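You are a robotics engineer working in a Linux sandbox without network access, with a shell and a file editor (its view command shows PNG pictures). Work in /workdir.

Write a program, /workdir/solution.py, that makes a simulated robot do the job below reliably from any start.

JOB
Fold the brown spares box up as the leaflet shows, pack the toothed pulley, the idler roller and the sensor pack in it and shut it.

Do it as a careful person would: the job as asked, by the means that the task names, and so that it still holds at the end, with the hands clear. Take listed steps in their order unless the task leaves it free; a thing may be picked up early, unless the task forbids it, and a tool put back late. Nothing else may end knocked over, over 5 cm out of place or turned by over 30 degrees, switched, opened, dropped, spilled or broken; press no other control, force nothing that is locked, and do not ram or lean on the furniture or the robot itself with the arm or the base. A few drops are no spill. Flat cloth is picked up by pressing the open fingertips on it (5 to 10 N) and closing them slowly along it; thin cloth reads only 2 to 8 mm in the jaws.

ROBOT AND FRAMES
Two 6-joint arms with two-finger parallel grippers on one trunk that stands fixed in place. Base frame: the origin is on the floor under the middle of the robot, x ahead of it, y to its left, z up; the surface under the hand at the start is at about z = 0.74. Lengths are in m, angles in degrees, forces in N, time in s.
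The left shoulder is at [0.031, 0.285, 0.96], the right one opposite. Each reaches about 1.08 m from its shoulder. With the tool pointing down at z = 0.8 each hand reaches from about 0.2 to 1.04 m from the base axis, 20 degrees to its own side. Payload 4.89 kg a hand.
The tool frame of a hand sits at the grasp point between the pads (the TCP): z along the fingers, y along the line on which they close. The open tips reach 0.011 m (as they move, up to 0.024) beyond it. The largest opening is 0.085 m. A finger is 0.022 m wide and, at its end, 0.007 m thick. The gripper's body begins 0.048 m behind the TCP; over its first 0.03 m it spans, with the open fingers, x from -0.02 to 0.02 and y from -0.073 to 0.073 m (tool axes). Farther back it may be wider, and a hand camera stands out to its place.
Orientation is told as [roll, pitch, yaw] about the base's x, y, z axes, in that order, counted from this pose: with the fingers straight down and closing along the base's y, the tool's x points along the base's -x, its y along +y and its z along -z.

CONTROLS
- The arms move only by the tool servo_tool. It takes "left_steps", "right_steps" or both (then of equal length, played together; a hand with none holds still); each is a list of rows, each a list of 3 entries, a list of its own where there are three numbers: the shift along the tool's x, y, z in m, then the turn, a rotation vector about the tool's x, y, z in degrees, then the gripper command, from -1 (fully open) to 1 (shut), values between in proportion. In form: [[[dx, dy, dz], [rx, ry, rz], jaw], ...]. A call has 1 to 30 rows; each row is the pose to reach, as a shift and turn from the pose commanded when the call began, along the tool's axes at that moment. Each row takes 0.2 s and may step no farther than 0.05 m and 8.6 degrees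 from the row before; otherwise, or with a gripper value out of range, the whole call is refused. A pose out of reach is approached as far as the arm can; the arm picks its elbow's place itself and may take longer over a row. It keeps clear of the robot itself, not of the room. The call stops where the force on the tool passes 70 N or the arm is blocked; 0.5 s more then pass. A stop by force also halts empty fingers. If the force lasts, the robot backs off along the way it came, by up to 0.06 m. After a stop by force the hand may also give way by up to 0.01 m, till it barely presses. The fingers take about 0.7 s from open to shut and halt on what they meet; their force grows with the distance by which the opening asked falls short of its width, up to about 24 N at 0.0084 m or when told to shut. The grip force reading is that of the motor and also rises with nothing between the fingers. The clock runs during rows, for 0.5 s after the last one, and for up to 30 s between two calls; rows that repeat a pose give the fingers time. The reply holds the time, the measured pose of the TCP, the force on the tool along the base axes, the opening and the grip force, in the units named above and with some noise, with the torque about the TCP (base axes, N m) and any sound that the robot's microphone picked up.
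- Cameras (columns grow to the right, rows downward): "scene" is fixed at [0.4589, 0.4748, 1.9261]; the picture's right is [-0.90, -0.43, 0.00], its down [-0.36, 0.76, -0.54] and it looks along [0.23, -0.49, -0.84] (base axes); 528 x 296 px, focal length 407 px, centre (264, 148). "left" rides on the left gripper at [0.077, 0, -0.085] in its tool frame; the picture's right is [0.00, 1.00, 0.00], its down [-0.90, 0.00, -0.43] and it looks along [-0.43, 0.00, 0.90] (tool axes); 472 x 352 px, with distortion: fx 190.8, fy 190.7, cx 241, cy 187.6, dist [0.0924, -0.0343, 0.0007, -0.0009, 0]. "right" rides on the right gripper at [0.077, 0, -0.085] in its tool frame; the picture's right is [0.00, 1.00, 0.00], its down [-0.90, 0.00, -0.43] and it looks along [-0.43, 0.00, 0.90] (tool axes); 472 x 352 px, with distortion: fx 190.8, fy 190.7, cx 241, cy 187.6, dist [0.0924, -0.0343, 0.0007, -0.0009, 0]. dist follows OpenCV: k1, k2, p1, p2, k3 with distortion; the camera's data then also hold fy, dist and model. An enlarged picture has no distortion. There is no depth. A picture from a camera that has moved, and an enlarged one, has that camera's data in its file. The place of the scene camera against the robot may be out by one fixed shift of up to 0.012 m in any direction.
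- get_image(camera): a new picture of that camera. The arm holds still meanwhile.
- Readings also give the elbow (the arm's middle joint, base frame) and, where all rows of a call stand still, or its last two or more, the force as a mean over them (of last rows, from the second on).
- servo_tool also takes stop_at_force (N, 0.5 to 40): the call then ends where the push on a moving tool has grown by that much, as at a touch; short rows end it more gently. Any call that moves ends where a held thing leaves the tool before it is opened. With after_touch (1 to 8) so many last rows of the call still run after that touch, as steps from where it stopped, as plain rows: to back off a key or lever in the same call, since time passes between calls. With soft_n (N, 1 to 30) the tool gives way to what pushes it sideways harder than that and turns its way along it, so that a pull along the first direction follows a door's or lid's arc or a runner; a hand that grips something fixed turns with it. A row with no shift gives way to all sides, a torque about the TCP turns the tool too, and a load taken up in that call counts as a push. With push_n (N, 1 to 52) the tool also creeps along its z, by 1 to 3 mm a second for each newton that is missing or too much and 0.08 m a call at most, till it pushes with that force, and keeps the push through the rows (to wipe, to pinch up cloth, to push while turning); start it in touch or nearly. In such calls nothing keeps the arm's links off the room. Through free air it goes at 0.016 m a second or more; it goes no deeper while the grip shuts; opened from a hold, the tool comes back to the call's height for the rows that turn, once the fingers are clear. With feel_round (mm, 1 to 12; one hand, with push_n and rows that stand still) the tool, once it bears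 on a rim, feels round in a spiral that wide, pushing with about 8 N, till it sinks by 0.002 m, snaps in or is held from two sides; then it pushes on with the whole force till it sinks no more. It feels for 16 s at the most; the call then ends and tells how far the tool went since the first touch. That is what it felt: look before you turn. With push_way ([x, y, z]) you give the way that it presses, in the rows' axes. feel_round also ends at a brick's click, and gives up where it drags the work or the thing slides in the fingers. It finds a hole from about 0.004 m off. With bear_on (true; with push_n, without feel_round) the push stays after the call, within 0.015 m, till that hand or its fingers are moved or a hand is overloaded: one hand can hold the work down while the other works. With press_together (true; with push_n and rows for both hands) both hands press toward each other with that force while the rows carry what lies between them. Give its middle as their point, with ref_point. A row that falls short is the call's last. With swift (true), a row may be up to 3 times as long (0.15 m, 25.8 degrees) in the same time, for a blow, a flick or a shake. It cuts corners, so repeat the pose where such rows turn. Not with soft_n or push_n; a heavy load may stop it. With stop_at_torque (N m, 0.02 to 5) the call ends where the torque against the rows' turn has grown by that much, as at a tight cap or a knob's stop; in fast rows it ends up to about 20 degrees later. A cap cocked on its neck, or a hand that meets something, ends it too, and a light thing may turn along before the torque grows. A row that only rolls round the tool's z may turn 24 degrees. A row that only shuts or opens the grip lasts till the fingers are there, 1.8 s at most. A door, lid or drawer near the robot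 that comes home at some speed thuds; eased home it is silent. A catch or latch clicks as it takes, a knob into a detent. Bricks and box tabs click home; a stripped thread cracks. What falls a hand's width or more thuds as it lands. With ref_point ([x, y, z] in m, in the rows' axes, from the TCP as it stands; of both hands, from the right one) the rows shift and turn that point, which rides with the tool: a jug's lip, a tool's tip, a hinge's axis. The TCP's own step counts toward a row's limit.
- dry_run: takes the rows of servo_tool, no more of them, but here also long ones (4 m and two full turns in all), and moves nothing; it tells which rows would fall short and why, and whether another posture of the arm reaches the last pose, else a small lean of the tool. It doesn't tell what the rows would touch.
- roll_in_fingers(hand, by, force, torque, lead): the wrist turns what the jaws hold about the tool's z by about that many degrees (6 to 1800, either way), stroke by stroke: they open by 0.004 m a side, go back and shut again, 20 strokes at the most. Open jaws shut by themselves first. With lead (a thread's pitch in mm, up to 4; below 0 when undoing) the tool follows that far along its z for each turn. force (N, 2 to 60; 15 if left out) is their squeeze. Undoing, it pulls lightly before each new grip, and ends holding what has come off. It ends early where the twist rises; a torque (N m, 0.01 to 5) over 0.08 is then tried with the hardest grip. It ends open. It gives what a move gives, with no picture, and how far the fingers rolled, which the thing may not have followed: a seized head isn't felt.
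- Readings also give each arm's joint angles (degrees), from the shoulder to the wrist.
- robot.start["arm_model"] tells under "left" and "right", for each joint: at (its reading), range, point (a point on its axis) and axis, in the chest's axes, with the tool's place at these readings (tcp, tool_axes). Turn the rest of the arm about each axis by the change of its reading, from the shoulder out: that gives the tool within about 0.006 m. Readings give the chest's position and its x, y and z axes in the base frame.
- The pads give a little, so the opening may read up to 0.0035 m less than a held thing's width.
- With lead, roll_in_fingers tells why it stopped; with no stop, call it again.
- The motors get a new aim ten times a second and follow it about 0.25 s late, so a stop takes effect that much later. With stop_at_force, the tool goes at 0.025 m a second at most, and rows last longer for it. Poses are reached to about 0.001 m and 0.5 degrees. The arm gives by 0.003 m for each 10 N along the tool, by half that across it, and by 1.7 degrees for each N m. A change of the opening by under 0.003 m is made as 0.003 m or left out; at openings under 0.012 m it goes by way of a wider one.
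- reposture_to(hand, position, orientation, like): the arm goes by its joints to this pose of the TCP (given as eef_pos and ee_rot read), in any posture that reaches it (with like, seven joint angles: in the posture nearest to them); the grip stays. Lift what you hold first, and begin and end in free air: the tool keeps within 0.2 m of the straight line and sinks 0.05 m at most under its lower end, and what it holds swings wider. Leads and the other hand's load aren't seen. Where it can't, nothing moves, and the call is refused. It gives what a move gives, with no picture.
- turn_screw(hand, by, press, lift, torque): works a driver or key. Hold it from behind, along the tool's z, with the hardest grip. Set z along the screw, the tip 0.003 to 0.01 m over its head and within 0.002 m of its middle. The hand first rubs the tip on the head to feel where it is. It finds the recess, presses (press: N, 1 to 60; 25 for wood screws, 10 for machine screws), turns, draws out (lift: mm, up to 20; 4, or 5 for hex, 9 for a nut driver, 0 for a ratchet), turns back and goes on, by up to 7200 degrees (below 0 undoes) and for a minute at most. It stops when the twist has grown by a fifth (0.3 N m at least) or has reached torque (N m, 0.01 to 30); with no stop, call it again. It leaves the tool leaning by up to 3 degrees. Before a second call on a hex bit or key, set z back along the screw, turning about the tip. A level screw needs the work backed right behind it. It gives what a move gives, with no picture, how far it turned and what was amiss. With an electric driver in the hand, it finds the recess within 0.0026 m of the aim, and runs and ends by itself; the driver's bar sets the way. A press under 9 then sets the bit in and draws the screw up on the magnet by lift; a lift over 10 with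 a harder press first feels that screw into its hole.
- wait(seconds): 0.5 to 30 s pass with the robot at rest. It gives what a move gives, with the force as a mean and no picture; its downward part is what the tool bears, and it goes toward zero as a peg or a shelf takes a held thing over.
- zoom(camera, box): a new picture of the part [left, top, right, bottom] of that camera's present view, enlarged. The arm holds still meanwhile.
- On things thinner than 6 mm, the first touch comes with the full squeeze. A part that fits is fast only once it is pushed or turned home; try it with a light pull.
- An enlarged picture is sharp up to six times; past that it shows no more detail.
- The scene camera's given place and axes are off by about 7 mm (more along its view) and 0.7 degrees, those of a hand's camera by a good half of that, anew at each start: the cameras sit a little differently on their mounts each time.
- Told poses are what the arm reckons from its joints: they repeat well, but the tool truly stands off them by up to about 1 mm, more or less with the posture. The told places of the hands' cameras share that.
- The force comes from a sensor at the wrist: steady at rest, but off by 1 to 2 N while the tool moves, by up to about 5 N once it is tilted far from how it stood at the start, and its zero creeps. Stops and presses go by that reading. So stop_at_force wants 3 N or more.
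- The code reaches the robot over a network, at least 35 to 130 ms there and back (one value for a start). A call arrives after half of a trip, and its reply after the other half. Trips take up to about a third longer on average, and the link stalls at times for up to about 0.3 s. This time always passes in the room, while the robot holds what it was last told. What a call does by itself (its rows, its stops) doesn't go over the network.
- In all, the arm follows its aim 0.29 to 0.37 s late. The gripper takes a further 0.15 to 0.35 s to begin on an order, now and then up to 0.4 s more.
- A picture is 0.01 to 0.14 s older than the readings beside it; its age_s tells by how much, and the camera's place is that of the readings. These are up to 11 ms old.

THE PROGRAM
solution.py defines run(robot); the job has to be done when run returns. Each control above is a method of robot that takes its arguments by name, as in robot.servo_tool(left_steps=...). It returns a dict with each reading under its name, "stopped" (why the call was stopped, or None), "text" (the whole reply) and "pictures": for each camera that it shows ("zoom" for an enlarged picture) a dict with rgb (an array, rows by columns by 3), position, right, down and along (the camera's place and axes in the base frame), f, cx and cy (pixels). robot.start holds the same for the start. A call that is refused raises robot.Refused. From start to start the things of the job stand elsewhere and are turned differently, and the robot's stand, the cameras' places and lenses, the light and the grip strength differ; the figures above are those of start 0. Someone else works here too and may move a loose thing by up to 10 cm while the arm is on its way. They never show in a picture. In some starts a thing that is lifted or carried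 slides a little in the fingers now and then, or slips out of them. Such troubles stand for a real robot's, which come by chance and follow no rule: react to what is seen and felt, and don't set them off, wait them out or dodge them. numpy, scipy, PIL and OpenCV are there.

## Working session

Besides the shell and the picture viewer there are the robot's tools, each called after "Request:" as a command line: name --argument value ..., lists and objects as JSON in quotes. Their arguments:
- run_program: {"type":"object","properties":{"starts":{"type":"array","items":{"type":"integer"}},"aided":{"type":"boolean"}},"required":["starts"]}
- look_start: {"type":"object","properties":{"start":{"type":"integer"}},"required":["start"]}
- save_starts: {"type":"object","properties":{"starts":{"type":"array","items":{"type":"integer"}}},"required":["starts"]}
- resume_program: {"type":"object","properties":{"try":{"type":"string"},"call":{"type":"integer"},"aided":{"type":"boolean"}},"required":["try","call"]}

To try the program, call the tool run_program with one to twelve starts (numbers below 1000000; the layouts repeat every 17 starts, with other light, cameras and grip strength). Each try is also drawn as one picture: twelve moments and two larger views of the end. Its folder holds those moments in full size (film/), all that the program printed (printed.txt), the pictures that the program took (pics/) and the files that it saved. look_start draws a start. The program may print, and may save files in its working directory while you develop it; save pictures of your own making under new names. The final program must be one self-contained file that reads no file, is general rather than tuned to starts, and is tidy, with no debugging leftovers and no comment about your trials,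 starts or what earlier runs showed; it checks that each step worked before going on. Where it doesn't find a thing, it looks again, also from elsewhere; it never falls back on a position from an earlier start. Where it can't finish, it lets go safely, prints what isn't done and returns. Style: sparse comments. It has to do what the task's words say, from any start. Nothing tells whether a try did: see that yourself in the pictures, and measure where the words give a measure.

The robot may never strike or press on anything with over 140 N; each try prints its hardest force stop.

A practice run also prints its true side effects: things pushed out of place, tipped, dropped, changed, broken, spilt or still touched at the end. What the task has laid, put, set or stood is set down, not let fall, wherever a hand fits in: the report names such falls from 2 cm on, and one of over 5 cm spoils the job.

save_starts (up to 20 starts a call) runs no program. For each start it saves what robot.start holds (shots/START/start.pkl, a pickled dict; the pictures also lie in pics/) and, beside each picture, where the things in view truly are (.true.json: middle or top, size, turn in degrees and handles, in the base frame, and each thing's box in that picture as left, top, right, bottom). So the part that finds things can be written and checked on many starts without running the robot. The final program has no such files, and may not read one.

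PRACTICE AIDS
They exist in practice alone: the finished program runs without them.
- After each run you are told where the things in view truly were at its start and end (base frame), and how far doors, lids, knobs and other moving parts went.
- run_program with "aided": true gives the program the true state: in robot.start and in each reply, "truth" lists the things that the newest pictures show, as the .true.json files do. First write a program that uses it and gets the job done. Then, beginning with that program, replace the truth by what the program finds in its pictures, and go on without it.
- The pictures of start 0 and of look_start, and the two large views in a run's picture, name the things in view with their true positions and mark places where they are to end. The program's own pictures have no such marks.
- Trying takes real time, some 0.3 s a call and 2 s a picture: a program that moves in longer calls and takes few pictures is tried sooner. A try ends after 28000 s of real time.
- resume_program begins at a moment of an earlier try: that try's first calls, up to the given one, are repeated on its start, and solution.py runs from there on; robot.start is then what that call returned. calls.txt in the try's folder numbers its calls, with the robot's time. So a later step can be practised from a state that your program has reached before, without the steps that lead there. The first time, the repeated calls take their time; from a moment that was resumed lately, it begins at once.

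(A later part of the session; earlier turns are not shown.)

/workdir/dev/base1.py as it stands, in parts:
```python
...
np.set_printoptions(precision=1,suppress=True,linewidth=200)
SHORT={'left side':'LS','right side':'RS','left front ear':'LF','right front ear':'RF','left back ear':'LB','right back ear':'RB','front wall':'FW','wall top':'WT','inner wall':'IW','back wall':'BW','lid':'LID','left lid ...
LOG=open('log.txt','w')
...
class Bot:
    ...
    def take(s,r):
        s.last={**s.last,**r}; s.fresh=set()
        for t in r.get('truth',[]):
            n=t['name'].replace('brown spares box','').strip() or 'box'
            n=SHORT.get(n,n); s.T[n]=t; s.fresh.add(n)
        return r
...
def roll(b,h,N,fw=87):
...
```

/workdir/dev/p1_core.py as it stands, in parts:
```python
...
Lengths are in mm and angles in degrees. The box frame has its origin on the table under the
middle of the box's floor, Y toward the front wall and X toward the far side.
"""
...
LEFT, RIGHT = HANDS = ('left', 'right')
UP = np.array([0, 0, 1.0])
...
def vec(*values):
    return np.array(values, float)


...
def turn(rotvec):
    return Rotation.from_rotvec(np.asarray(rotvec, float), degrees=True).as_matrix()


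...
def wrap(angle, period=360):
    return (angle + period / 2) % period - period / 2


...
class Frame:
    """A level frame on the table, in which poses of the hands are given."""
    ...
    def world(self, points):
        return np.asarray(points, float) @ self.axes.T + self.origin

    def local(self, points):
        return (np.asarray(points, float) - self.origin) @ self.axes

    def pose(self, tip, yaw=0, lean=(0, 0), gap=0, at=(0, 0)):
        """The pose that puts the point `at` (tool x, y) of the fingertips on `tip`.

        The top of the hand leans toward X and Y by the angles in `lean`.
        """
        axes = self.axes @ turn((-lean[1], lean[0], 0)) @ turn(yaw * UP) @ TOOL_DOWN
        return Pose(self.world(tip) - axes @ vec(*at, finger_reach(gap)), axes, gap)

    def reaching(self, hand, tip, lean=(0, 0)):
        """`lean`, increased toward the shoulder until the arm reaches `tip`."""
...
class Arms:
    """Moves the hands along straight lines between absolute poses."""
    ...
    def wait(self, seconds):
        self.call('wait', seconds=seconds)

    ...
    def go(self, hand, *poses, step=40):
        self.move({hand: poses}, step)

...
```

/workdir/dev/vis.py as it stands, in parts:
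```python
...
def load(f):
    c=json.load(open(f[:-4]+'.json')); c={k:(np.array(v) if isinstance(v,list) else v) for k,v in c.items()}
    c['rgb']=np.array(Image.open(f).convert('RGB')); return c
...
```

View /tmp/m.png

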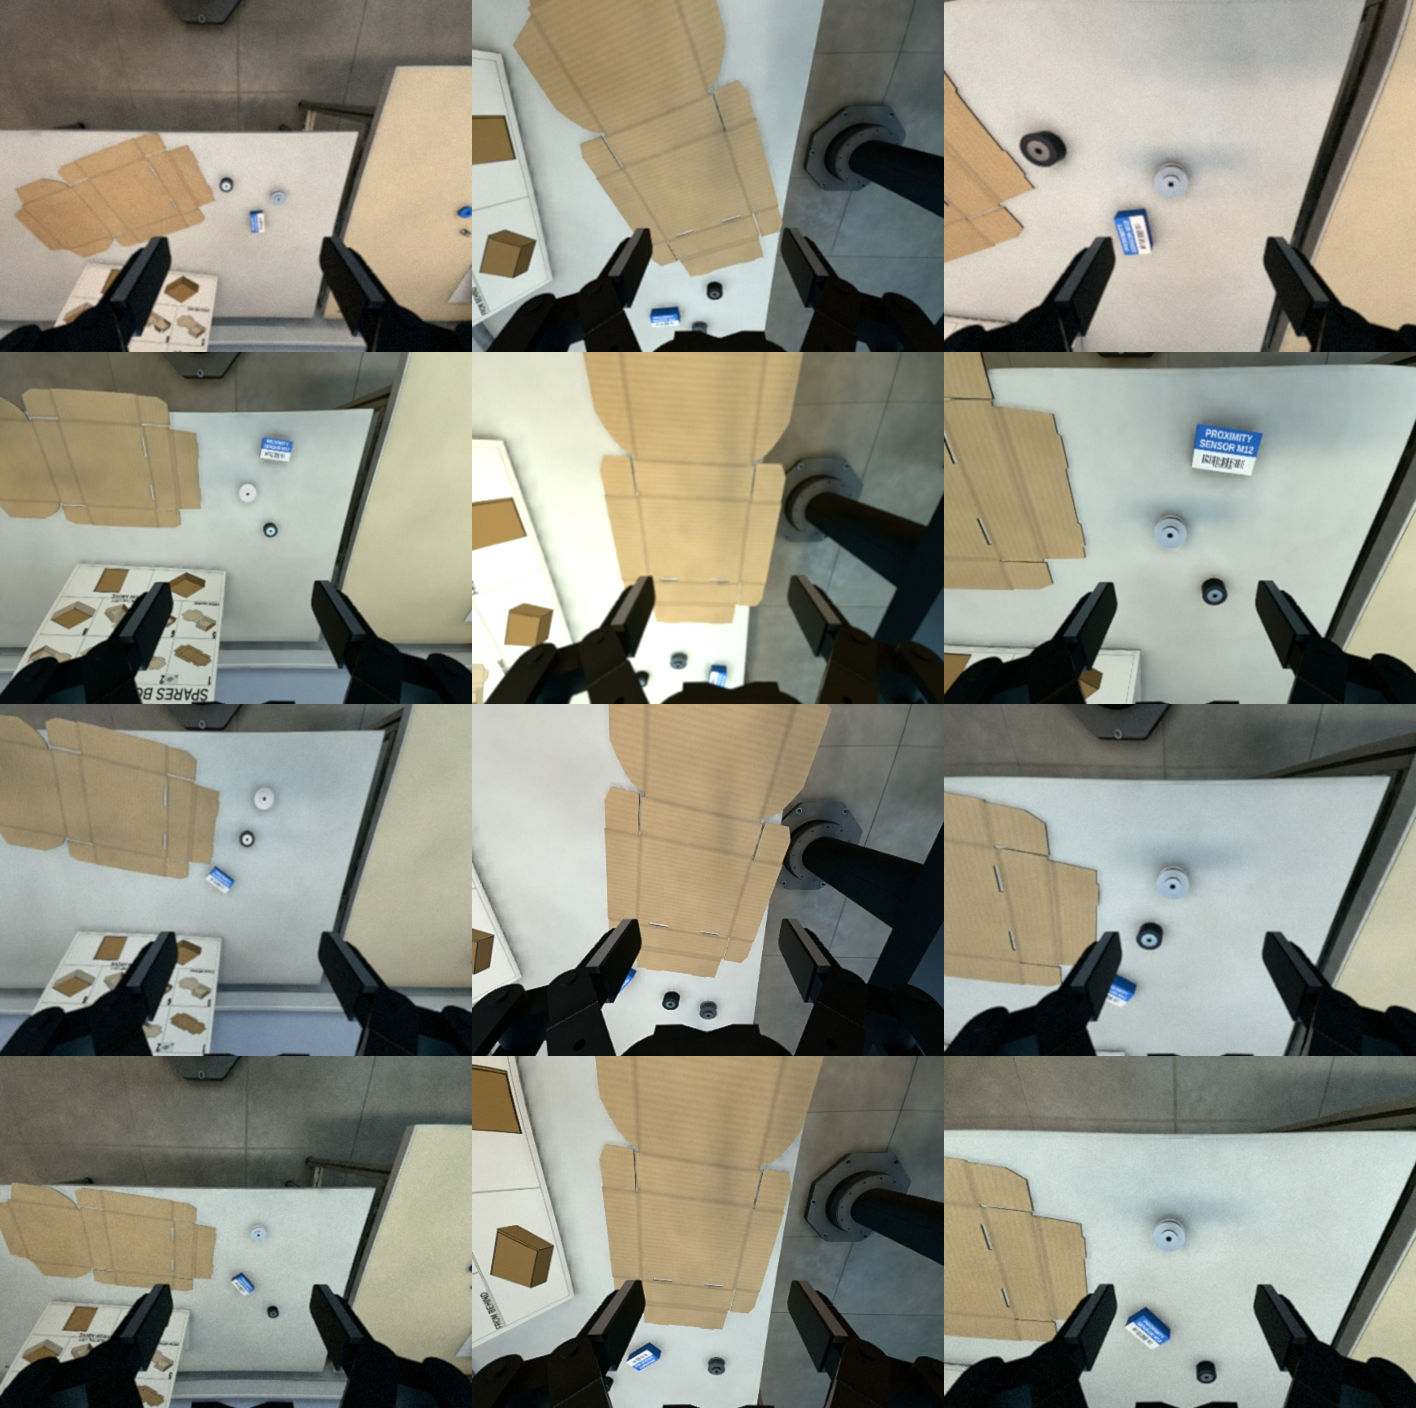

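```bash
cd /workdir; cat > dev/p2_vision.py <<'E'


CARD = 2.8
NEAR, FAR = -1, 1
SIDE = {NEAR: 'near side', FAR: 'far side'}
WING = {NEAR: 'near wing', FAR: 'far wing'}
FRONT_EAR = {NEAR: 'near front ear', FAR: 'far front ear'}
BACK_EAR = {NEAR: 'near back ear', FAR: 'far back ear'}


def blank_panels():
    """For each panel: its parent, a point on its hinge, the way from the hinge, its flat outline."""
    def band(*half):
        return [(s * x, y) for x, y in half for s in (-1, 1)]

    panels = {
        'floor': (None, (0, 0), (0, 1), band((91.5, -86.5), (91.5, 86.5))),
        'front wall': ('floor', (0, 86.5), (0, 1), band((92.9, 86.5), (92.9, 139.5))),
        'wall top': ('front wall', (0, 139.5), (0, 1), band((88.6, 139.5), (88.6, 146.3))),
        'inner wall': ('wall top', (0, 146.3), (0, 1), band((88.6, 146.3), (86.2, 197))),
        'back wall': ('floor', (0, -86.5), (0, -1), band((92.9, -86.5), (92.9, -139.6))),
        'lid': ('back wall', (0, -139.6), (0, -1), band((87.5, -139.6), (87.5, -302.7))),
        'flap': ('lid', (0, -302.7), (0, -1), band((82, -302.7), (70.5, -347.3))),
    }
    ear = [(95, 83.2), (141.8, 83.2), (141.8, 122.8), (132.4, 142.8), (95, 142.8)]
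    wing = [(87.5, 147), (96, 148.8), (106, 154.8), (116.8, 166.8), (126.8, 182.8), (131.8, 196.8),
            (131.8, 279.2), (87.5, 296.4)]
    for s in (NEAR, FAR):
        panels[SIDE[s]] = ('floor', (s * 91.5, 0), (s, 0), [(s * x, y) for x in (91.5, 144.4) for y in (-83.2, 83.2)])
        panels[FRONT_EAR[s]] = (SIDE[s], (0, 84), (0, 1), [(s * x, y) for x, y in ear])
        panels[BACK_EAR[s]] = (SIDE[s], (0, -84), (0, -1), [(s * x, -y) for x, y in ear])
        panels[WING[s]] = ('lid', (s * 87, 0), (s, 0), [(s * x, -y) for x, y in wing])
        panels[f'tab {s}'] = ('inner wall', (0, 197), (0, 1), [(s * x, y) for x in (32, 68) for y in (190, 200.3)])
    return panels


PANELS = blank_panels()
PRISMS = {name: np.array([(x, y, z) for x, y in panel[3] for z in (0, CARD)]) for name, panel in PANELS.items()}
PANEL_CORNERS = np.split(np.arange(sum(map(len, PRISMS.values()))), np.cumsum([len(p) for p in PRISMS.values()])[:-1])


def placements(folds):
    """Rotation and shift of each panel in the box frame, at the given fold angles."""
    placed = {None: (np.eye(3), np.zeros(3))}
    for name, (parent, hinge, (x, y), _) in PANELS.items():
        axes, shift = placed[parent]
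        if folds.get(name):
            bend, hinge = turn(vec(y, -x, 0) * folds[name]), vec(*hinge, CARD / 2)
            axes, shift = axes @ bend, shift + axes @ (hinge - bend @ hinge)
        placed[name] = axes, shift
    return placed


def corners(folds):
    placed = placements(folds)
    return np.vstack([prism @ placed[name][0].T + placed[name][1] for name, prism in PRISMS.items()])


def cast(points, eye):
    """Where `points` appear on the plane z = 0, seen from `eye`."""
    return eye[:2] + (points[..., :2] - eye[:2]) * eye[2] / np.maximum(eye[2] - points[..., 2:], 30)


def lifted(points, z=0.0):
    return np.concatenate([points, np.full(points.shape[:-1] + (1,), float(z))], -1)


def tint(rgb):
    return np.log((rgb[..., 0] + 6) / (rgb[..., 2] + 6))


class View:
    """A picture with its camera. `mount` holds the camera's shift, turn and edge bias."""

    def __init__(self, picture, mount):
        self.picture, self.rgb, self.mount = picture, picture['rgb'].astype(np.float32), mount
        self.eye, self.axes = self.camera(mount)

    def camera(self, mount):
        axes = np.column_stack([self.picture[key] for key in ('right', 'down', 'along')])
        return 1000 * np.asarray(self.picture['position']) + axes @ mount[:3], axes @ turn(mount[3:6])

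    def sample(self, points):
        """Colours at a 2D array of world points, and which of them are in the picture and lit."""
        lens = self.picture
        ray = (points - self.eye) @ self.axes
        depth = np.maximum(ray[..., 2], 1e-3)
        x, y = np.clip(ray[..., 0] / depth, -1.5, 1.5), np.clip(ray[..., 1] / depth, -1.2, 1.2)
        k1, k2, p1, p2, k3 = np.zeros(5) if lens.get('dist') is None else lens['dist']
        r2 = x * x + y * y
        gain = 1 + r2 * (k1 + r2 * (k2 + r2 * k3))
        u = lens['cx'] - 0.5 + lens['f'] * (x * gain + 2 * p1 * x * y + p2 * (r2 + 2 * x * x))
        v = lens['cy'] - 0.5 + lens.get('fy', lens['f']) * (y * gain + p1 * (r2 + 2 * y * y) + 2 * p2 * x * y)
        rows, columns = self.rgb.shape[:2]
        seen = (u > 1) & (u < columns - 2) & (v > 1) & (v < rows - 2) & (abs(x) < 1.5) & (abs(y) < 1.2)
        return cv2.remap(self.rgb, u.astype(np.float32), v.astype(np.float32), cv2.INTER_LINEAR), seen


def grid(xs, ys, z=0.0):
    return lifted(np.stack(np.meshgrid(xs, ys), -1), z)


def footprint(flat, shape, origin, pitch):
    """Mask of the panels whose corners lie at `flat`, on a grid that begins at `origin`."""
    mask = np.zeros(shape, np.uint8)
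    for index in PANEL_CORNERS:
        hull = cv2.convexHull(np.round((flat[index] - origin) / pitch * 16).astype(np.int32))
        cv2.fillConvexPoly(mask, hull, 1, shift=4)
    return mask


def search_box(views, around, span, yaws, folds):
    """Rough frame of the box: where its outline best parts brown from not brown."""
    pitch, margin = 6, 66
    offsets = pitch * np.arange(-span // pitch - margin, span // pitch + margin + 1)
    points = grid(offsets, offsets) + around.origin
    total, count = np.zeros((2,) + points.shape[:2], np.float32)
    for view in views:
        rgb, seen = view.sample(points)
        seen &= rgb.max(-1) > 45
        if seen.any():
            total += np.clip(tint(rgb) - np.percentile(tint(rgb)[seen], 25), 0, 0.7) * seen
            count += seen
    known = (count > 0).astype(np.float32)
    brown = total / np.maximum(count, 1)
    best, solid = (0.0, None), corners(folds)
    for yaw in yaws:
        flat = cast(solid @ turn(yaw * UP).T, views[0].eye - around.origin)
        inside = footprint(flat, (2 * margin + 1,) * 2, -margin * pitch, pitch)
        ring = cv2.dilate(inside, np.ones((9, 9), np.uint8)) - inside
        means = []
        for mask in (inside.astype(np.float32), ring.astype(np.float32)):
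            covered = cv2.matchTemplate(known, mask, cv2.TM_CCORR)
            means.append(cv2.matchTemplate(brown, mask, cv2.TM_CCORR) / np.maximum(covered, 1))
            means[-1][covered < 0.35 * mask.sum()] = np.nan
        score = np.nan_to_num(means[0] - means[1])
        row, column = np.unravel_index(score.argmax(), score.shape)
        if score[row, column] > best[0]:
            best = score[row, column], Frame(*points[row + margin, column + margin], yaw)
    return best[1] if best[0] > 0.12 else None


def outline(eye, folds, clearance):
    """Points on the box's outline as seen from `eye`: their edges' corners, places and normals."""
    flat = cast(corners(folds), eye)
    hulls = [index[cv2.convexHull(flat[index].astype(np.float32), returnPoints=False)[:, 0]] for index in PANEL_CORNERS]
    ends, places, normals, borders = [], [], [], []
    for hull in hulls:
        pairs = np.column_stack([hull, np.roll(hull, -1)])
        start, run = flat[hull], flat[pairs[:, 1]] - flat[hull]
        length = np.linalg.norm(run, axis=1)
        outward = run[:, ::-1] * (1, -1) / np.maximum(length, 1e-6)[:, None]
        borders.append((outward, (outward * start).sum(1)))
        for i in np.flatnonzero(length > 9):
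            for along in np.arange(4, length[i] - 3, 3):
                ends.append(pairs[i])
                places.append(start[i] + run[i] * along / length[i])
                normals.append(outward[i])
    ends, places, normals = map(np.array, (ends, places, normals))
    probes = places[:, None] + normals[:, None] * np.linspace(0.2, clearance, 5)[:, None]
    covered = np.any([(probes @ outward.T <= limit).all(-1).any(-1) for outward, limit in borders], axis=0)
    return ends[~covered], places[~covered], normals[~covered]


def trace_outline(view, frame, folds, reach):
    """Rays, in the camera's axes, to where the card truly ends near its expected outline."""
    ends, places, normals = outline(frame.local(view.eye), folds, reach + 2)
    offsets = np.arange(-reach - 4, reach + 4.1, 0.5)
    rgb, seen = view.sample(frame.world(lifted(places[:, None] + normals[:, None] * offsets[:, None])))
    usable = seen.all(1) & (rgb[:, -1].max(-1) > 45) & (rgb[:, 0].max(-1) > 30)
    if usable.sum() < 20:
        return ends[:0], np.zeros((0, 3)), 0
    ends, places, normals, rgb = ends[usable], places[usable], normals[usable], rgb[usable]
    card, background = np.percentile(tint(rgb[:, 0]), 65), np.percentile(tint(rgb[:, -1]), 35)
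    excess = rgb[..., 0] - np.exp(background) * rgb[..., 2]
    fall = -np.gradient(cv2.GaussianBlur(excess, (9, 1), 1.5), axis=1)
    brown = tint(rgb) > (card + background) / 2
    candidate = brown[:, :-16] & ~brown[:, 16:] & (rgb[:, 16:].max(-1) > 45)
    peak = 8 + (fall[:, 8:-8] * candidate).argmax(1)
    rows = np.arange(len(peak))
    before, top, after = (fall[rows, peak + i] for i in (-1, 0, 1))
    found = candidate[rows, peak - 8] & (top >= np.maximum(before, after)) & (top > 0.8) & (card - background > 0.15)
    offset = offsets[peak] + 0.25 * (after - before) / np.maximum(2 * top - before - after, 1e-6)
    rays = (frame.world(lifted(places + normals * offset[:, None])) - view.eye) @ view.axes
    return ends[found], (rays / np.linalg.norm(rays, axis=1)[:, None])[found], len(found)


def fit_box(views, frame, folds, loose=None, calibrate=False, reaches=(14, 7, 4)):
    """Fit the box's frame, the `loose` folds (name: spread) and, if asked, the camera's mount.

    Returns frame, folds and mount, or None where the outline does not bear them out.
    """
    loose, z, mount = loose or {}, frame.origin[2], views[0].mount
    prior = np.r_[frame.origin[:2], frame.yaw, [folds.get(name, 0) for name in loose], np.zeros(7 * calibrate)]
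    spread = np.r_[30, 30, 10, list(loose.values()), [5, 5, 5, 0.5, 0.5, 0.5, 0.5] * calibrate]
    values = np.r_[prior[:len(prior) - 7 * calibrate], mount[:7 * calibrate]]

    def unpack(values):
        return (Frame(*values[:2], z, values[2]), {**folds, **dict(zip(loose, values[3:]))},
                values[-7:] if calibrate else mount)

    def misses(values):
        frame, folds, mount = unpack(values)
        solid, pixels = frame.world(corners(folds)), []
        for view, (ends, rays, _) in zip(views, traces):
            eye, axes = view.camera(mount)
            plane = np.cross(solid[ends[:, 0]] - eye, solid[ends[:, 1]] - eye)
            sine = ((rays @ axes.T) * plane).sum(1) / np.linalg.norm(plane, axis=1)
            pixels.append(view.picture['f'] * sine - mount[6])
        return np.concatenate(pixels + [(values - prior) / spread])

    for reach in reaches:
        frame, now, mount = unpack(values)
        views = [View(view.picture, mount) for view in views]
        traces = [trace_outline(view, frame, now, reach) for view in views]
        if sum(len(trace[0]) for trace in traces) < 40:
            return None
        result = least_squares(misses, values, loss='cauchy', f_scale=reach / 7, x_scale=spread, max_nfev=25)
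        values = result.x
    close = abs(result.fun[:-len(values)]) < 1.2
    slopes = np.vstack([result.jac[:-len(values)][close], np.diag(1 / spread)])
    doubt = np.sqrt(np.diag(np.linalg.inv(slopes.T @ slopes)))
    if close.sum() < 0.5 * sum(trace[2] for trace in traces) or max(doubt[:2]) > 1 + calibrate or doubt[2] > 0.4:
        return None
    return unpack(values)


def find_table_edge(views, box):
    """The x at which the dark floor gives way to the table."""
    xs = np.arange(280, box.origin[0] - 40, 4.0)
    rises = []
    for view in views:
        rgb, seen = view.sample(grid(xs, np.arange(-600, 300, 10.0), box.origin[2]))
        light = np.where(seen, np.log(rgb.sum(-1) + 30), np.nan)
        rises.append(light[:, 4:] - light[:, :-4])
    rises = np.vstack(rises)
    score = np.nansum(np.clip(rises, -0.5, 0.5), 0) / np.maximum(np.isfinite(rises).sum(0), 30)
    best = np.flatnonzero(score > 0.85 * score.max())
    return xs[2:-2][best].mean() if score.max() > 0.2 and np.ptp(best) < 8 else None
E
cat > dev/lib.py <<'E'
import pickle,json,glob,time
exec(open('/workdir/dev/p1_core.py').read()+open('/workdir/dev/p2_vision.py').read())
np.set_printoptions(precision=2,suppress=True,linewidth=200)
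EDGE=[540,620,430,460,440,400,555,400,600,550,480,500,500,600,550,450,450]
NAME={'right side':'near side','left side':'far side','right front ear':'near front ear','left front ear':'far front ear','right back ear':'near back ear','left back ear':'far back ear','right lid wing':'near wing','left lid wing':'far wing','lid flap':'flap'}
MID={'near side':(-118,0),'far side':(118,0),'front wall':(0,113),'wall top':(0,142.9),'back wall':(0,-113),'lid':(0,-221.1),'flap':(0,-325)}
def true_frame(T):
    """refine the rounded truth with the middles of flat panels"""
    t=T['brown spares box']; F=Frame(t['centre'][0]*1000,t['centre'][1]*1000,740,wrap(t['yaw']+180))
    A=[(0,0)];B=[F.origin[:2]]
    for n,u in T.items():
        n=n.replace('brown spares box ',''); n=NAME.get(n,n)
        if n in MID and abs(u['now'])<0.6 and abs(u['centre'][2]-0.741)<0.0011 and np.linalg.norm(F.world((*MID[n],0))[:2]-np.array(u['centre'][:2])*1000)<4: A.append(MID[n]);B.append(np.array(u['centre'][:2])*1000)
    A=np.array(A,float);B=np.array(B)
    r=least_squares(lambda v:np.r_[(Frame(v[0],v[1],0,v[2]).world(lifted(A))[:,:2]-B).ravel(),(v[2]-F.yaw)],[*F.origin[:2],F.yaw]).x
    return Frame(r[0],r[1],740,r[2])
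def true_folds(T):
    return {NAME.get(n[17:],n[17:]):u['now'] for n,u in T.items() if 'now' in u}
def err(F,G): return None if F is None else np.r_[G.local(F.origin)[:2],wrap(F.yaw-G.yaw)]
E
cat > /tmp/t.py <<'E'
exec(open('/workdir/dev/lib.py').read())
for s in range(9):
    V=pickle.load(open(f'/workdir/runs/041_start{s}/views.pkl','rb')); G=true_frame(V[-1][3])
    t0=time.time(); S=[View(v[2],np.zeros(7)) for v in V[:2]]
    F=search_box(S,Frame(700,-150,740),400,range(-180,180,4),{}); t1=time.time()
    print(s,'coarse',err(F,G),'edge',find_table_edge(S,F)-EDGE[s],f'{t1-t0:.1f}s')
    for h in HANDS:
        C=[View(v[2],np.zeros(7)) for v in V if v[0]=='cal' and v[1]==h]
        t0=time.time(); r=fit_box(C,F,{},calibrate=True,reaches=(18,10,6,4))
        if r is None: print('  ',h,'FAIL'); continue
        print('  ',h,err(r[0],G),r[2],f'{time.time()-t0:.1f}s',*[err((fit_box([View(v[2],r[2])],r[0],{}) or [None])[0],r[0]) for v in V if v[1]==h][:5])
E
python3 /tmp/t.py
```

```text
0 coarse [ 4.14  4.58 -0.65] edge 18.0 0.4s
   left [ 0.73 -0.11 -0.37] [-0.11 -1.79  4.13  0.08 -0.05  0.37 -0.27] 0.3s [-1.49 -0.48 -0.06] [ 0.18  0.09 -0.03] [-0.04  0.02  0.02] [-0.07 -0.17  0.01] [ 0.01  0.08 -0.01]
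   right FAIL
1 coarse [ 7.25 -3.5  -0.28] edge -10.0 0.3s
   left FAIL
   right FAIL
2 coarse [ 3.43 -4.32 -1.97] edge 26.0 0.3s
   left FAIL
   right FAIL
3 coarse [3.35 6.34 1.29] edge -4.0 0.3s
   left FAIL
   right FAIL
4 coarse [ 6.02  5.36 -1.06] edge 18.0 0.3s
   left FAIL
   right FAIL
5 coarse [-2.79  3.59 -0.8 ] edge 4.0 0.3s
   left FAIL
   right FAIL
6 coarse [-2.06  5.63 -0.92] edge 1.0 0.3s
   left FAIL
   right FAIL
7 coarse [-1.77 -3.53  0.2 ] edge 4.0 0.3s
   left FAIL
   right FAIL
8 coarse [-0.08 -1.33 -0.15] edge 2.0 0.3s
   left FAIL
   right FAIL
```

```bash
cd /workdir; cat >> dev/lib.py <<'E'
from PIL import Image
def draw(view,F,folds,reach=5,sc=2):
    """ortho picture in the box frame with traced points (green inlier / red)"""
    xs=np.arange(-230,230,1/sc); ys=np.arange(260,-420,-1/sc)
    P=grid(xs,ys).transpose(1,0,2)
    rgb,seen=view.sample(F.world(P)); im=np.ascontiguousarray((rgb*seen[...,None]).astype(np.uint8))
    eye=F.local(view.eye); e,p,n=outline(eye,folds,reach+2)
    px=lambda q:(int((260-q[1])*sc),int((q[0]+230)*sc))
    for q in p: cv2.circle(im,px(q),1,(0,0,255),-1)
    ends,rays,_=trace_outline(view,F,folds,reach); d=rays@view.axes.T@F.axes
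    for q in eye-d*eye[2]/d[:,2:]: cv2.circle(im,px(q),1,(255,0,0),-1)
    return im
E
sed -i 's/^    if close.sum() < 0.5/    DEBUG.append((close.sum(), len(close), sum(trace[2] for trace in traces), doubt[:3], np.median(abs(result.fun))))\n&/; s/^CARD = 2.8/DEBUG = []\n&/' dev/p2_vision.py
cat > /tmp/t2.py <<'E'
exec(open('/workdir/dev/lib.py').read())
s=3
V=pickle.load(open(f'/workdir/runs/041_start{s}/views.pkl','rb')); G=true_frame(V[-1][3])
C=[View(v[2],np.zeros(7)) for v in V if v[0]=='cal' and v[1]=='right']
r=fit_box(C,G,{},calibrate=True,reaches=(18,10,6,4)); print(r,DEBUG)
r=fit_box(C[1:2],G,{}); print(r,DEBUG)
Image.fromarray(draw(C[1],r[0] if r else G,{})).save('/tmp/m.png')
E
python3 /tmp/t2.py
```

```text
None [(np.int64(1574), 1574, 1587, array([0.68, 0.38, 0.49]), np.float64(0.11248319910596602))]
(<__main__.Frame object at 0x7f0a6d286db0>, {}, array([0., 0., 0., 0., 0., 0., 0.])) [(np.int64(1574), 1574, 1587, array([0.68, 0.38, 0.49]), np.float64(0.11248319910596602)), (np.int64(333), 347, 356, array([0.32, 0.58, 0.1 ]), np.float64(0.6666759493365433))]
```

View /tmp/m.png

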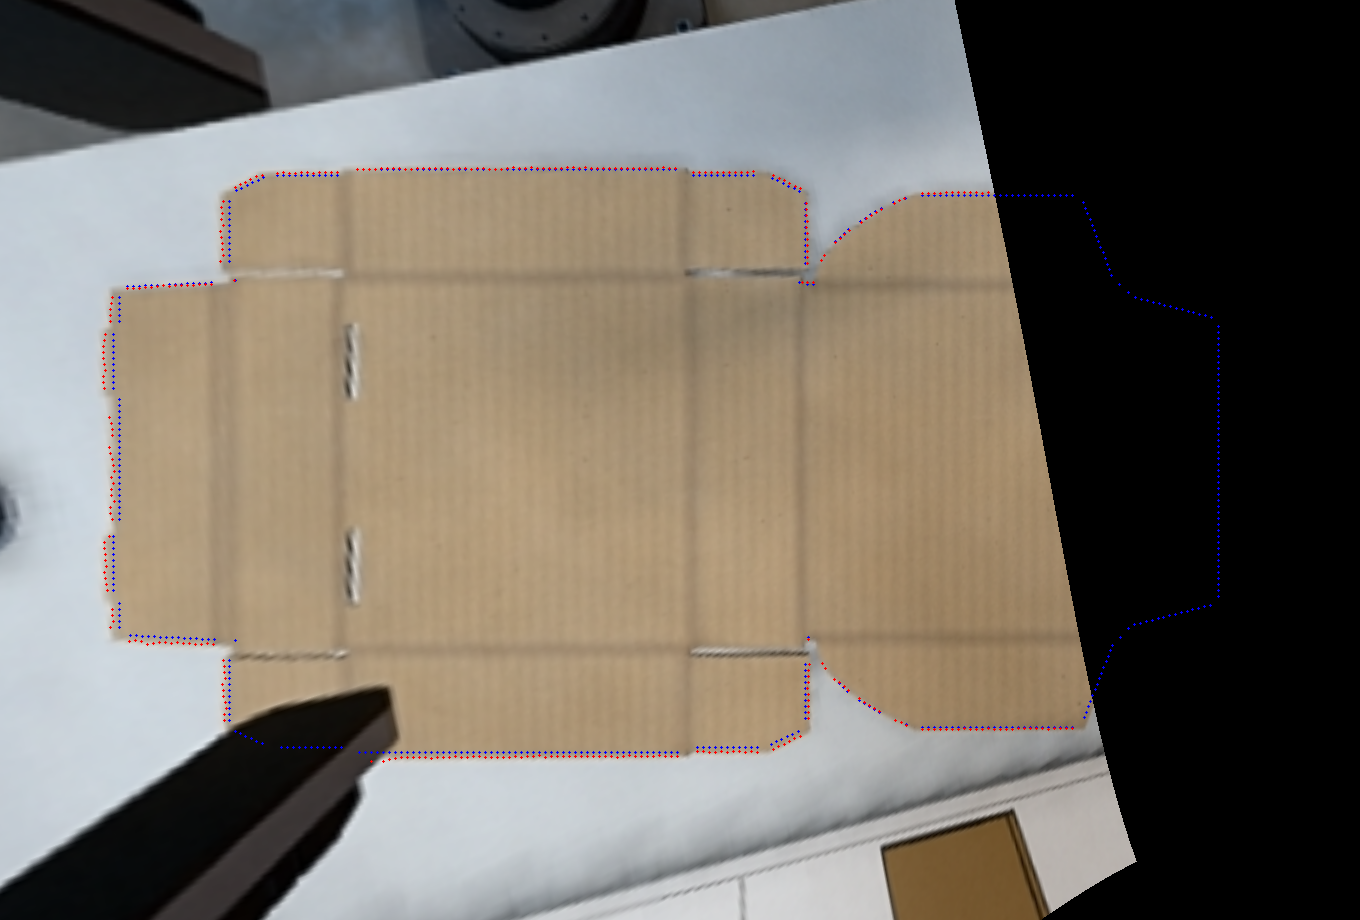

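```bash
cd /workdir; sed -i "s/if v\[0\]=='cal' and v\[1\]==h\]/if v[1]==h and v[0] in('cal','survey')]/; s/print('  ',h,err(r\[0\],G),r\[2\],/print('  ',h,err(r[0],G),r[2],DEBUG[-1][3],/; s/\[:5\])$/[1:4])/" /tmp/t.py; python3 /tmp/t.py
```

```text
0 coarse [ 4.14  4.58 -0.65] edge 18.0 0.4s
   left [ 0.82  0.04 -0.15] [-0.32 -1.7   3.92  0.09  0.03  0.17 -0.21] [0.11 0.14 0.07] 0.4s [ 0.24  0.06 -0.03] [-0.03 -0.02  0.02] [-0.1  -0.17  0.  ]
   right [-0.28  1.28 -0.17] [-1.01 -0.53 -5.08  0.17 -0.05 -0.02 -0.1 ] [0.2  0.18 0.13] 0.4s [ 0.06 -0.01 -0.01] [ 0.05  0.15 -0.03] [-0.19  0.08  0.03]
1 coarse [ 7.25 -3.5  -0.28] edge -10.0 0.4s
   left [ 1.04  0.46 -0.07] [-2.23 -6.52 10.07 -0.12 -0.06  0.02 -0.18] [0.12 0.15 0.07] 0.4s [-0.09 -0.09 -0.01] [0.06 0.16 0.  ] [-0.03  0.05  0.  ]
   right [ 0.84 -2.01 -0.09] [-1.5  -4.55 -5.97  0.42 -0.19  0.12 -0.27] [0.23 0.19 0.15] 0.4s [-0.06 -0.15  0.  ] [ 0.01 -0.26 -0.02] [0.03 0.28 0.01]
2 coarse [ 3.43 -4.32 -1.97] edge 26.0 0.4s
   left [-0.89 -0.05 -0.06] [ 5.2  -1.52 -3.18  0.33  0.1   0.36 -0.13] [0.13 0.15 0.08] 0.4s [ 0.05 -0.1   0.01] [ 0.01  0.   -0.01] [-0.05  0.05  0.02]
   right [ 0.01  1.2  -0.19] [ 2.29  3.63  6.81  0.22  0.07  0.11 -0.1 ] [0.35 0.21 0.23] 0.4s [ 0.16  0.08 -0.03] [ 0.09 -0.18 -0.03] [-0.1   0.13  0.04]
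3 coarse [3.35 6.34 1.29] edge -4.0 0.4s
   left [ 1.43 -0.64 -0.02] [-2.97  3.72  3.83  0.07 -0.21  0.29 -0.14] [0.12 0.15 0.07] 0.4s [ 0.24 -0.02 -0.04] [ 0.05 -0.03  0.01] [-0.18 -0.08  0.01]
   right FAIL
4 coarse [ 6.02  5.36 -1.06] edge 18.0 0.4s
   left [-1.12  0.25 -0.19] [ 0.47 -4.65  1.97 -0.   -0.15  0.53 -0.12] [0.14 0.15 0.08] 0.4s [ 0.13 -0.01  0.  ] [-0.12 -0.13 -0.02] [-0.02 -0.11 -0.02]
   right [-0.28  2.25  0.03] [-4.45 -1.73 -3.66 -0.1  -0.06  0.24  0.03] [0.37 0.22 0.23] 0.4s [ 0.25  0.09 -0.07] [-0.1  -0.07 -0.05] [-0.09 -0.09  0.04]
5 coarse [-2.79  3.59 -0.8 ] edge 4.0 0.4s
   left [ 0.83  0.15 -0.11] [-4.38 -2.61  3.62  0.11  0.05  0.17 -0.16] [0.13 0.16 0.08] 0.4s [ 0.29  0.17 -0.02] [-0.07 -0.25  0.01] [-0.1  -0.24  0.01]
   right [-1.77 -0.19  0.02] [ 2.65  5.72  1.53  0.23 -0.16 -0.04 -0.01] [0.26 0.18 0.16] 0.4s [-0.02  0.13 -0.01] [-0.03 -0.18 -0.  ] [ 0.04 -0.07  0.01]
6 coarse [-2.06  5.63 -0.92] edge 1.0 0.4s
   left [-1.44 -0.49 -0.23] [ 0.69 -1.49  2.85  0.05 -0.54 -0.35 -0.27] [0.12 0.15 0.07] 0.4s [-0.15  0.25 -0.01] [ 0.03  0.23 -0.  ] [ 0.01 -0.22  0.02]
   right [ 0.1   0.93 -0.04] [ -0.79  -0.1  -10.89  -0.13  -0.29   0.32  -0.16] [0.26 0.21 0.18] 0.4s [-0.13  0.09  0.01] [ 0.06  0.05 -0.04] [ 0.02 -0.04  0.02]
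7 coarse [-1.77 -3.53  0.2 ] edge 4.0 0.4s
   left [-1.27 -1.77 -0.24] [ 0.72 -1.89 -4.83 -0.24 -0.12 -0.22 -0.1 ] [0.12 0.15 0.07] 0.4s [-0.03  0.06 -0.02] [-0.06 -0.05 -0.03] [ 0.09 -0.17 -0.  ]
   right FAIL
8 coarse [-0.08 -1.33 -0.15] edge 2.0 0.4s
   left [-0.14 -1.65 -0.03] [-1.35 -4.61  2.03 -0.21  0.25 -0.05 -0.23] [0.13 0.17 0.09] 0.4s [-0.15  0.2  -0.01] [-0.04 -0.39 -0.01] [ 0.2   0.   -0.01]
   right [-0.67 -0.3   0.14] [-1.65 -0.28  6.55 -0.11 -0.3  -0.26 -0.12] [0.22 0.18 0.14] 0.4s [-0.06 -0.13 -0.  ] [ 0.04  0.01 -0.01] [-0.04  0.13  0.02]
```

```bash
cd /workdir; cat > /tmp/t3.py <<'E'
exec(open('/workdir/dev/lib.py').read())
N=('toothed pulley','idler roller','sensor pack'); rows=[]; M={}
for s in range(9):
    V=pickle.load(open(f'/workdir/runs/041_start{s}/views.pkl','rb')); G=true_frame(V[-1][3]); T=V[-1][3]
    C=[View(v[2],np.zeros(7)) for v in V if v[1]=='left' and v[0] in('cal','survey')]
    m=M[s]=fit_box(C,G,{},calibrate=True,reaches=(18,10,6,4))[2]
    row=[]
    for tag in('survey',None):
        for n in N:
            v=[v for v in V if v[0]==(tag or n) and v[1]=='left'][0]
            F=Frame(*(np.array(T[n]['centre'][:2])*1000),740,T[n]['yaw'] if n==N[2] else 0)
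            o=np.arange(-48,48,0.6); rgb,_=View(v[2],m).sample(F.world(grid(o,-o,20.5))); row.append(rgb.astype(np.uint8))
    rows.append(np.vstack(row))
pickle.dump(M,open('/tmp/mounts.pkl','wb'))
Image.fromarray(np.hstack(rows)).save('/tmp/m.png')
E
python3 /tmp/t3.py
```

```text
(no output)
```

View /tmp/m.png

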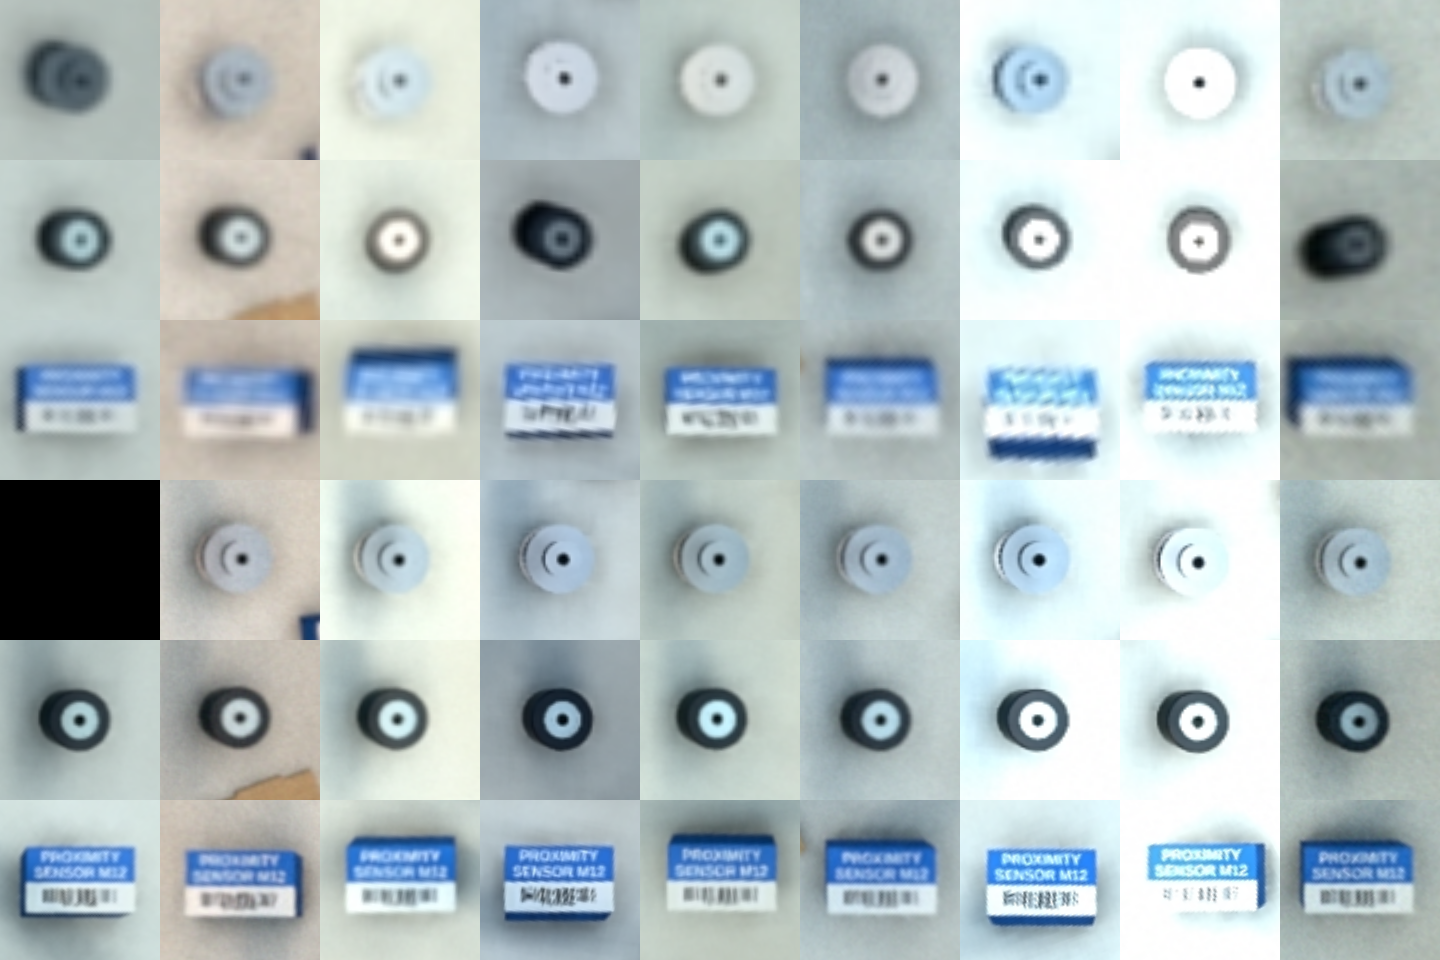

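```bash
cd /workdir; python3 - <<'E'
import pickle,numpy as np
from PIL import Image
V=pickle.load(open('runs/041_start0/views.pkl','rb'))
for v in V[-4:]: print(v[0],{k:x for k,x in v[2].items() if k in('position','along','age_s')},v[2]['rgb'].mean())
Image.fromarray(np.hstack([v[2]['rgb'] for v in V[-4:-1]])).save('/tmp/m.png')
E
tail -12 runs/041_start0/calls.txt | cut -c1-250
```

```text
cal {'position': array([ 0.7033, -0.1294,  1.0515]), 'along': array([ 0.0384, -0.4654, -0.8843]), 'age_s': 0.039} 120.26141379365691
toothed pulley {'position': array([ 0.7042, -0.1299,  1.0502]), 'along': array([ 0.0393, -0.466 , -0.8839]), 'age_s': 0.027} 114.94556529275809
idler roller {'position': array([0.666 , 0.1731, 0.9848]), 'along': array([ 0.4338, -0.0025, -0.901 ]), 'age_s': 0.053} 149.8758526739856
sensor pack {'position': array([0.5732, 0.0671, 0.9846]), 'along': array([ 0.4308,  0.0038, -0.9024]), 'age_s': 0.027} 143.19800093091936
31 48.2 s wait
32 48.4 s get_image
33 49.5 s servo_tool
34 50.5 s servo_tool
35 51.6 s wait
36 51.8 s get_image
37 55.1 s servo_tool
38 56.2 s wait
39 56.5 s get_image
40 58.1 s servo_tool
41 59.2 s wait
42 59.4 s get_image
```

View /tmp/m.png

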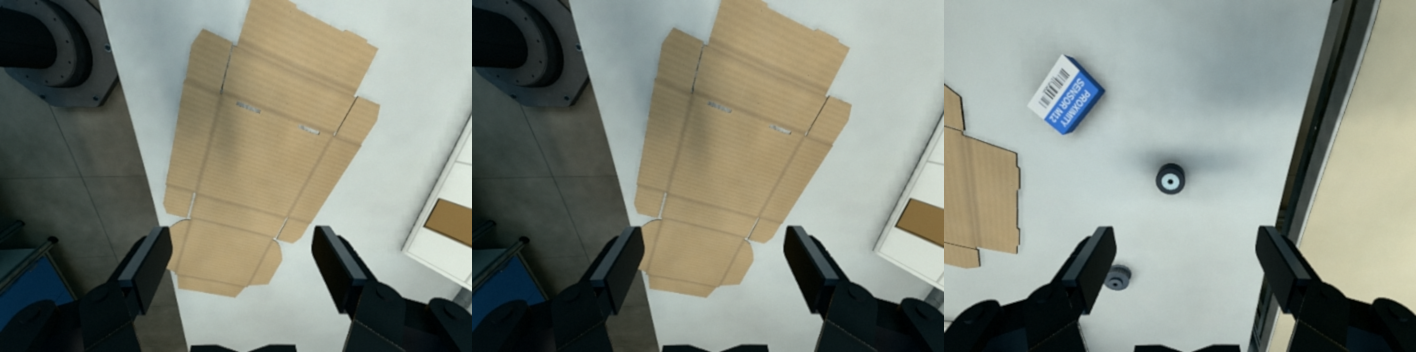

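```bash
cd /workdir; python3 - <<'E'
import pickle,numpy as np
s=pickle.load(open('shots/0/start.pkl','rb'))
for h in('left','right'):
    m=s['arm_model'][h]; print(m)
E
cat > /tmp/r.py <<'E'

def run(robot):
    a=Arms(robot) if 'left_eef_pos' in robot.start else None
    if a is None:
        robot.start=robot.wait(seconds=0.5); a=Arms(robot)
    W=Frame(0,0,740); h=LEFT
    print(a.state['left_eef_pos'],a.state['left_ee_rot'],a.state['left_joint angles'])
    x,y=709,-211
    a.go(h,W.pose((x,y,290),0,W.reaching(h,(x,y)),85)); print(a.state['text'][:600],a.state['left_eef_pos'],a.state['left_ee_rot'],a.state['left_joint angles'])
E
cat dev/p1_core.py /tmp/r.py > solution.py
```

```text
{'at': [12.03, 3.13, 0.0, 97.37, 100.6, 90.07, 12.0], 'range': [[-170.0, 170.0], [-95.0, 112.0], [0.0, 0.0], [2.0, 164.0], [-66.0, 273.0], [-170.0, 170.0], [-175.0, 175.0]], 'point': [[0.06, 0.42, 0.0], [0.0313, 0.285, 0.0], [0.0313, 0.285, 0.0], [0.0813, 0.4083, 0.4244], [0.4582, 0.328, 0.3529], [0.4318, 0.2038, 0.3529], [0.5298, 0.183, 0.253]], 'axis': [[0.0, 0.0, -1.0], [0.2084, 0.9781, 0.0], [0.0, 0.0, 0.0], [0.2084, 0.9781, 0.0], [-0.2084, -0.9781, 0.0], [0.9781, -0.2084, 0.0016], [-0.0018, -0.0008, 1.0]], 'slides': [False, False, False, False, False, False, False], 'tcp': [0.53, 0.1831, 0.111], 'tool_axes': [[-1.0, 0.0004, -0.0018], [0.0004, 1.0, 0.0008], [0.0018, 0.0008, -1.0]]}
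{'at': [-3.9, 3.86, 0.0, 110.77, 114.6, 90.05, -3.96], 'range': [[-170.0, 170.0], [-95.0, 112.0], [0.0, 0.0], [2.0, 164.0], [-66.0, 273.0], [-170.0, 170.0], [-175.0, 175.0]], 'point': [[0.06, -0.42, 0.0], [0.0694, -0.2823, 0.0], [0.0694, -0.2823, 0.0], [0.089, -0.415, 0.424], [0.4445, -0.4392, 0.2607], [0.4532, -0.3125, 0.2607], [0.5529, -0.3194, 0.1606]], 'axis': [[0.0, 0.0, 1.0], [0.0681, 0.9977, 0.0], [0.0, 0.0, 0.0], [0.0681, 0.9977, 0.0], [-0.0681, -0.9977, 0.0], [-0.9977, 0.0681, 0.0006], [-0.0006, -0.0008, -1.0]], 'slides': [False, False, False, False, False, False, False], 'tcp': [0.5528, -0.3195, 0.0186], 'tool_axes': [[-1.0, -0.001, 0.0006], [-0.001, 1.0, -0.0008], [-0.0006, -0.0008, -1.0]]}
```

Request:
resume_program --try "041_start0" --call 31 --aided true

```text
start 0: the program ran to its end; ended at 49 s after 1 calls; force stops 0; side effects: none; picture: runs/042_start0/film.png
truly, at the start (base frame, m): brown spares box middle [0.749, -0.249, 0.741], turned 161.0 degrees; toothed pulley middle [0.946, 0.059, 0.75], turned -74.0 degrees; brown spares box inside top [0.748, -0.251, 0.743], turned 161.0 degrees; idler roller middle [0.764, 0.154, 0.75], turned 24.0 degrees; sensor pack middle [0.67, 0.048, 0.75], turned -47.0 degrees; brown spares box right back ear middle [0.6, -0.316, 0.741], turned to 0.0 degrees (shut 90.0, open 0.0); brown spares box right lid wing middle [0.572, -0.425, 0.741], turned to 0.0 degrees (shut 90.0, open 0.0); brown spares box right side middle [0.637, -0.21, 0.741], turned to 0.0 degrees (shut 90.0, open 0.0); brown spares box back wall middle [0.711, -0.356, 0.741], turned to -0.0 degrees (shut 90.0, open 0.0); brown spares box lid middle [0.675, -0.458, 0.741], turned to 0.0 degrees (shut 90.0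, open 0.0); brown spares box right front ear middle [0.675, -0.104, 0.741], turned to -0.0 degrees (shut 90.0, open 0.0); brown spares box lid flap middle [0.641, -0.555, 0.741], turned to 0.0 degrees (shut 90.0, open 0.0); brown spares box left back ear middle [0.822, -0.394, 0.741], turned to 0.0 degrees (shut 90.0, open 0.0); brown spares box left lid wing middle [0.775, -0.497, 0.741], turned to 0.0 degrees (shut 90.0, open 0.0); brown spares box front wall middle [0.786, -0.142, 0.741], turned to -0.0 degrees (shut 90.0, open 0.0); brown spares box left side middle [0.86, -0.288, 0.741], turned to 0.0 degrees (shut 90.0, open 0.0)
truly, at the end (base frame, m): brown spares box middle [0.749, -0.249, 0.741], turned 161.0 degrees; toothed pulley middle [0.946, 0.059, 0.75], turned -74.0 degrees; brown spares box inside top [0.748, -0.251, 0.743], turned 161.0 degrees; idler roller middle [0.764, 0.154, 0.75], turned 24.0 degrees; sensor pack middle [0.67, 0.048, 0.75], turned -47.0 degrees; brown spares box right side middle [0.637, -0.21, 0.741], turned to 0.0 degrees (shut 90.0, open 0.0); brown spares box front wall middle [0.786, -0.142, 0.741], turned to -0.0 degrees (shut 90.0, open 0.0); brown spares box right front ear middle [0.675, -0.104, 0.741], turned to -0.0 degrees (shut 90.0, open 0.0); brown spares box wall top middle [0.796, -0.114, 0.741], turned to -0.0 degrees (shut 90.0, open 0.0); brown spares box back wall middle [0.711, -0.356, 0.741], turned to -0.0 degrees (shut 90.0, open 0.0); brown spares box right back ear middle [0.6, -0.316, 0.741], turned to 0.0 degrees (shut 90.0, open 0.0); brown spares box inner wall middle [0.806, -0.086, 0.741], turned to -0.0 degrees (shut 90.0, open 0.0); brown spares box left side middle [0.86, -0.288, 0.741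], turned to 0.0 degrees (shut 90.0, open 0.0); brown spares box left front ear middle [0.897, -0.182, 0.741], turned to -0.0 degrees (shut 90.0, open 0.0); brown spares box right lid wing middle [0.572, -0.425, 0.741], turned to 0.0 degrees (shut 90.0, open 0.0); brown spares box left back ear middle [0.822, -0.394, 0.741], turned to 0.0 degrees (shut 90.0, open 0.0)
truly, parts that move: brown spares box right back ear turns from 90 (shut) to 0 (open) degrees: 0 at the start, 0 to 0 on the way, 0 at the end; brown spares box right lid wing turns from 90 (shut) to 0 (open) degrees: 0 at the start, 0 to 0 on the way, 0 at the end; brown spares box right side turns from 90 (shut) to 0 (open) degrees: 0 at the start, 0 to 0 on the way, 0 at the end; brown spares box back wall turns from 90 (shut) to 0 (open) degrees: -0 at the start, -0 to -0 on the way, -0 at the end; brown spares box lid turns from 90 (shut) to 0 (open) degrees: 0 at the start, 0 to 0 on the way, 0 at the end; brown spares box right front ear turns from 90 (shut) to 0 (open) degrees: -0 at the start, -0 to -0 on the way, -0 at the end; brown spares box lid flap turns from 90 (shut) to 0 (open) degrees: 0 at the start, 0 to 0 on the way, 0 at the end; brown spares box left back ear turns from 90 (shut) to 0 (open) degrees: 0 at the start, 0 to 0 on the way, 0 at the end
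[0.7071, -0.2093, 0.9704] [2.5, -2.3, -90.3] [35.6, 70.2, 0.0, 4.7, 78.2, 89.6, -54.7]
time_s: 49.2
left_eef_pos: [0.7071, -0.2093, 0.9703]
left_ee_rot: [2.5, -2.3, -90.3]
left_contact_force: [-0.3, -0.2, 0.0]
left_ft_torque: [0.03, -0.03, 0.0]
left_opening: 0.0852
left_grasp_force: 0.0
left_joint angles: [35.6, 70.2, 0.0, 4.7, 78.2, 89.6, -54.7]
left_elbow: [0.3811, 0.182, 1.104]
left hand out of reach, approached as far as the arm can: row 1 (row 1: joint 3 at its end (1 is at the shoulder); short by 0.007 m and 8.0 degrees)
right_eef_pos: [0.56, -0.4803, 1.0408]
right_ee_rot: [0.0, 0.0, -0.2]
right_contact_force: [0.7, -0.1, -0.5]
right_ft_torque: [0.02, 0.08, 0.0]
right_open [0.7071, -0.2093, 0.9703] [2.5, -2.3, -90.3] [35.6, 70.2, 0.0, 4.7, 78.2, 89.6, -54.7]
```

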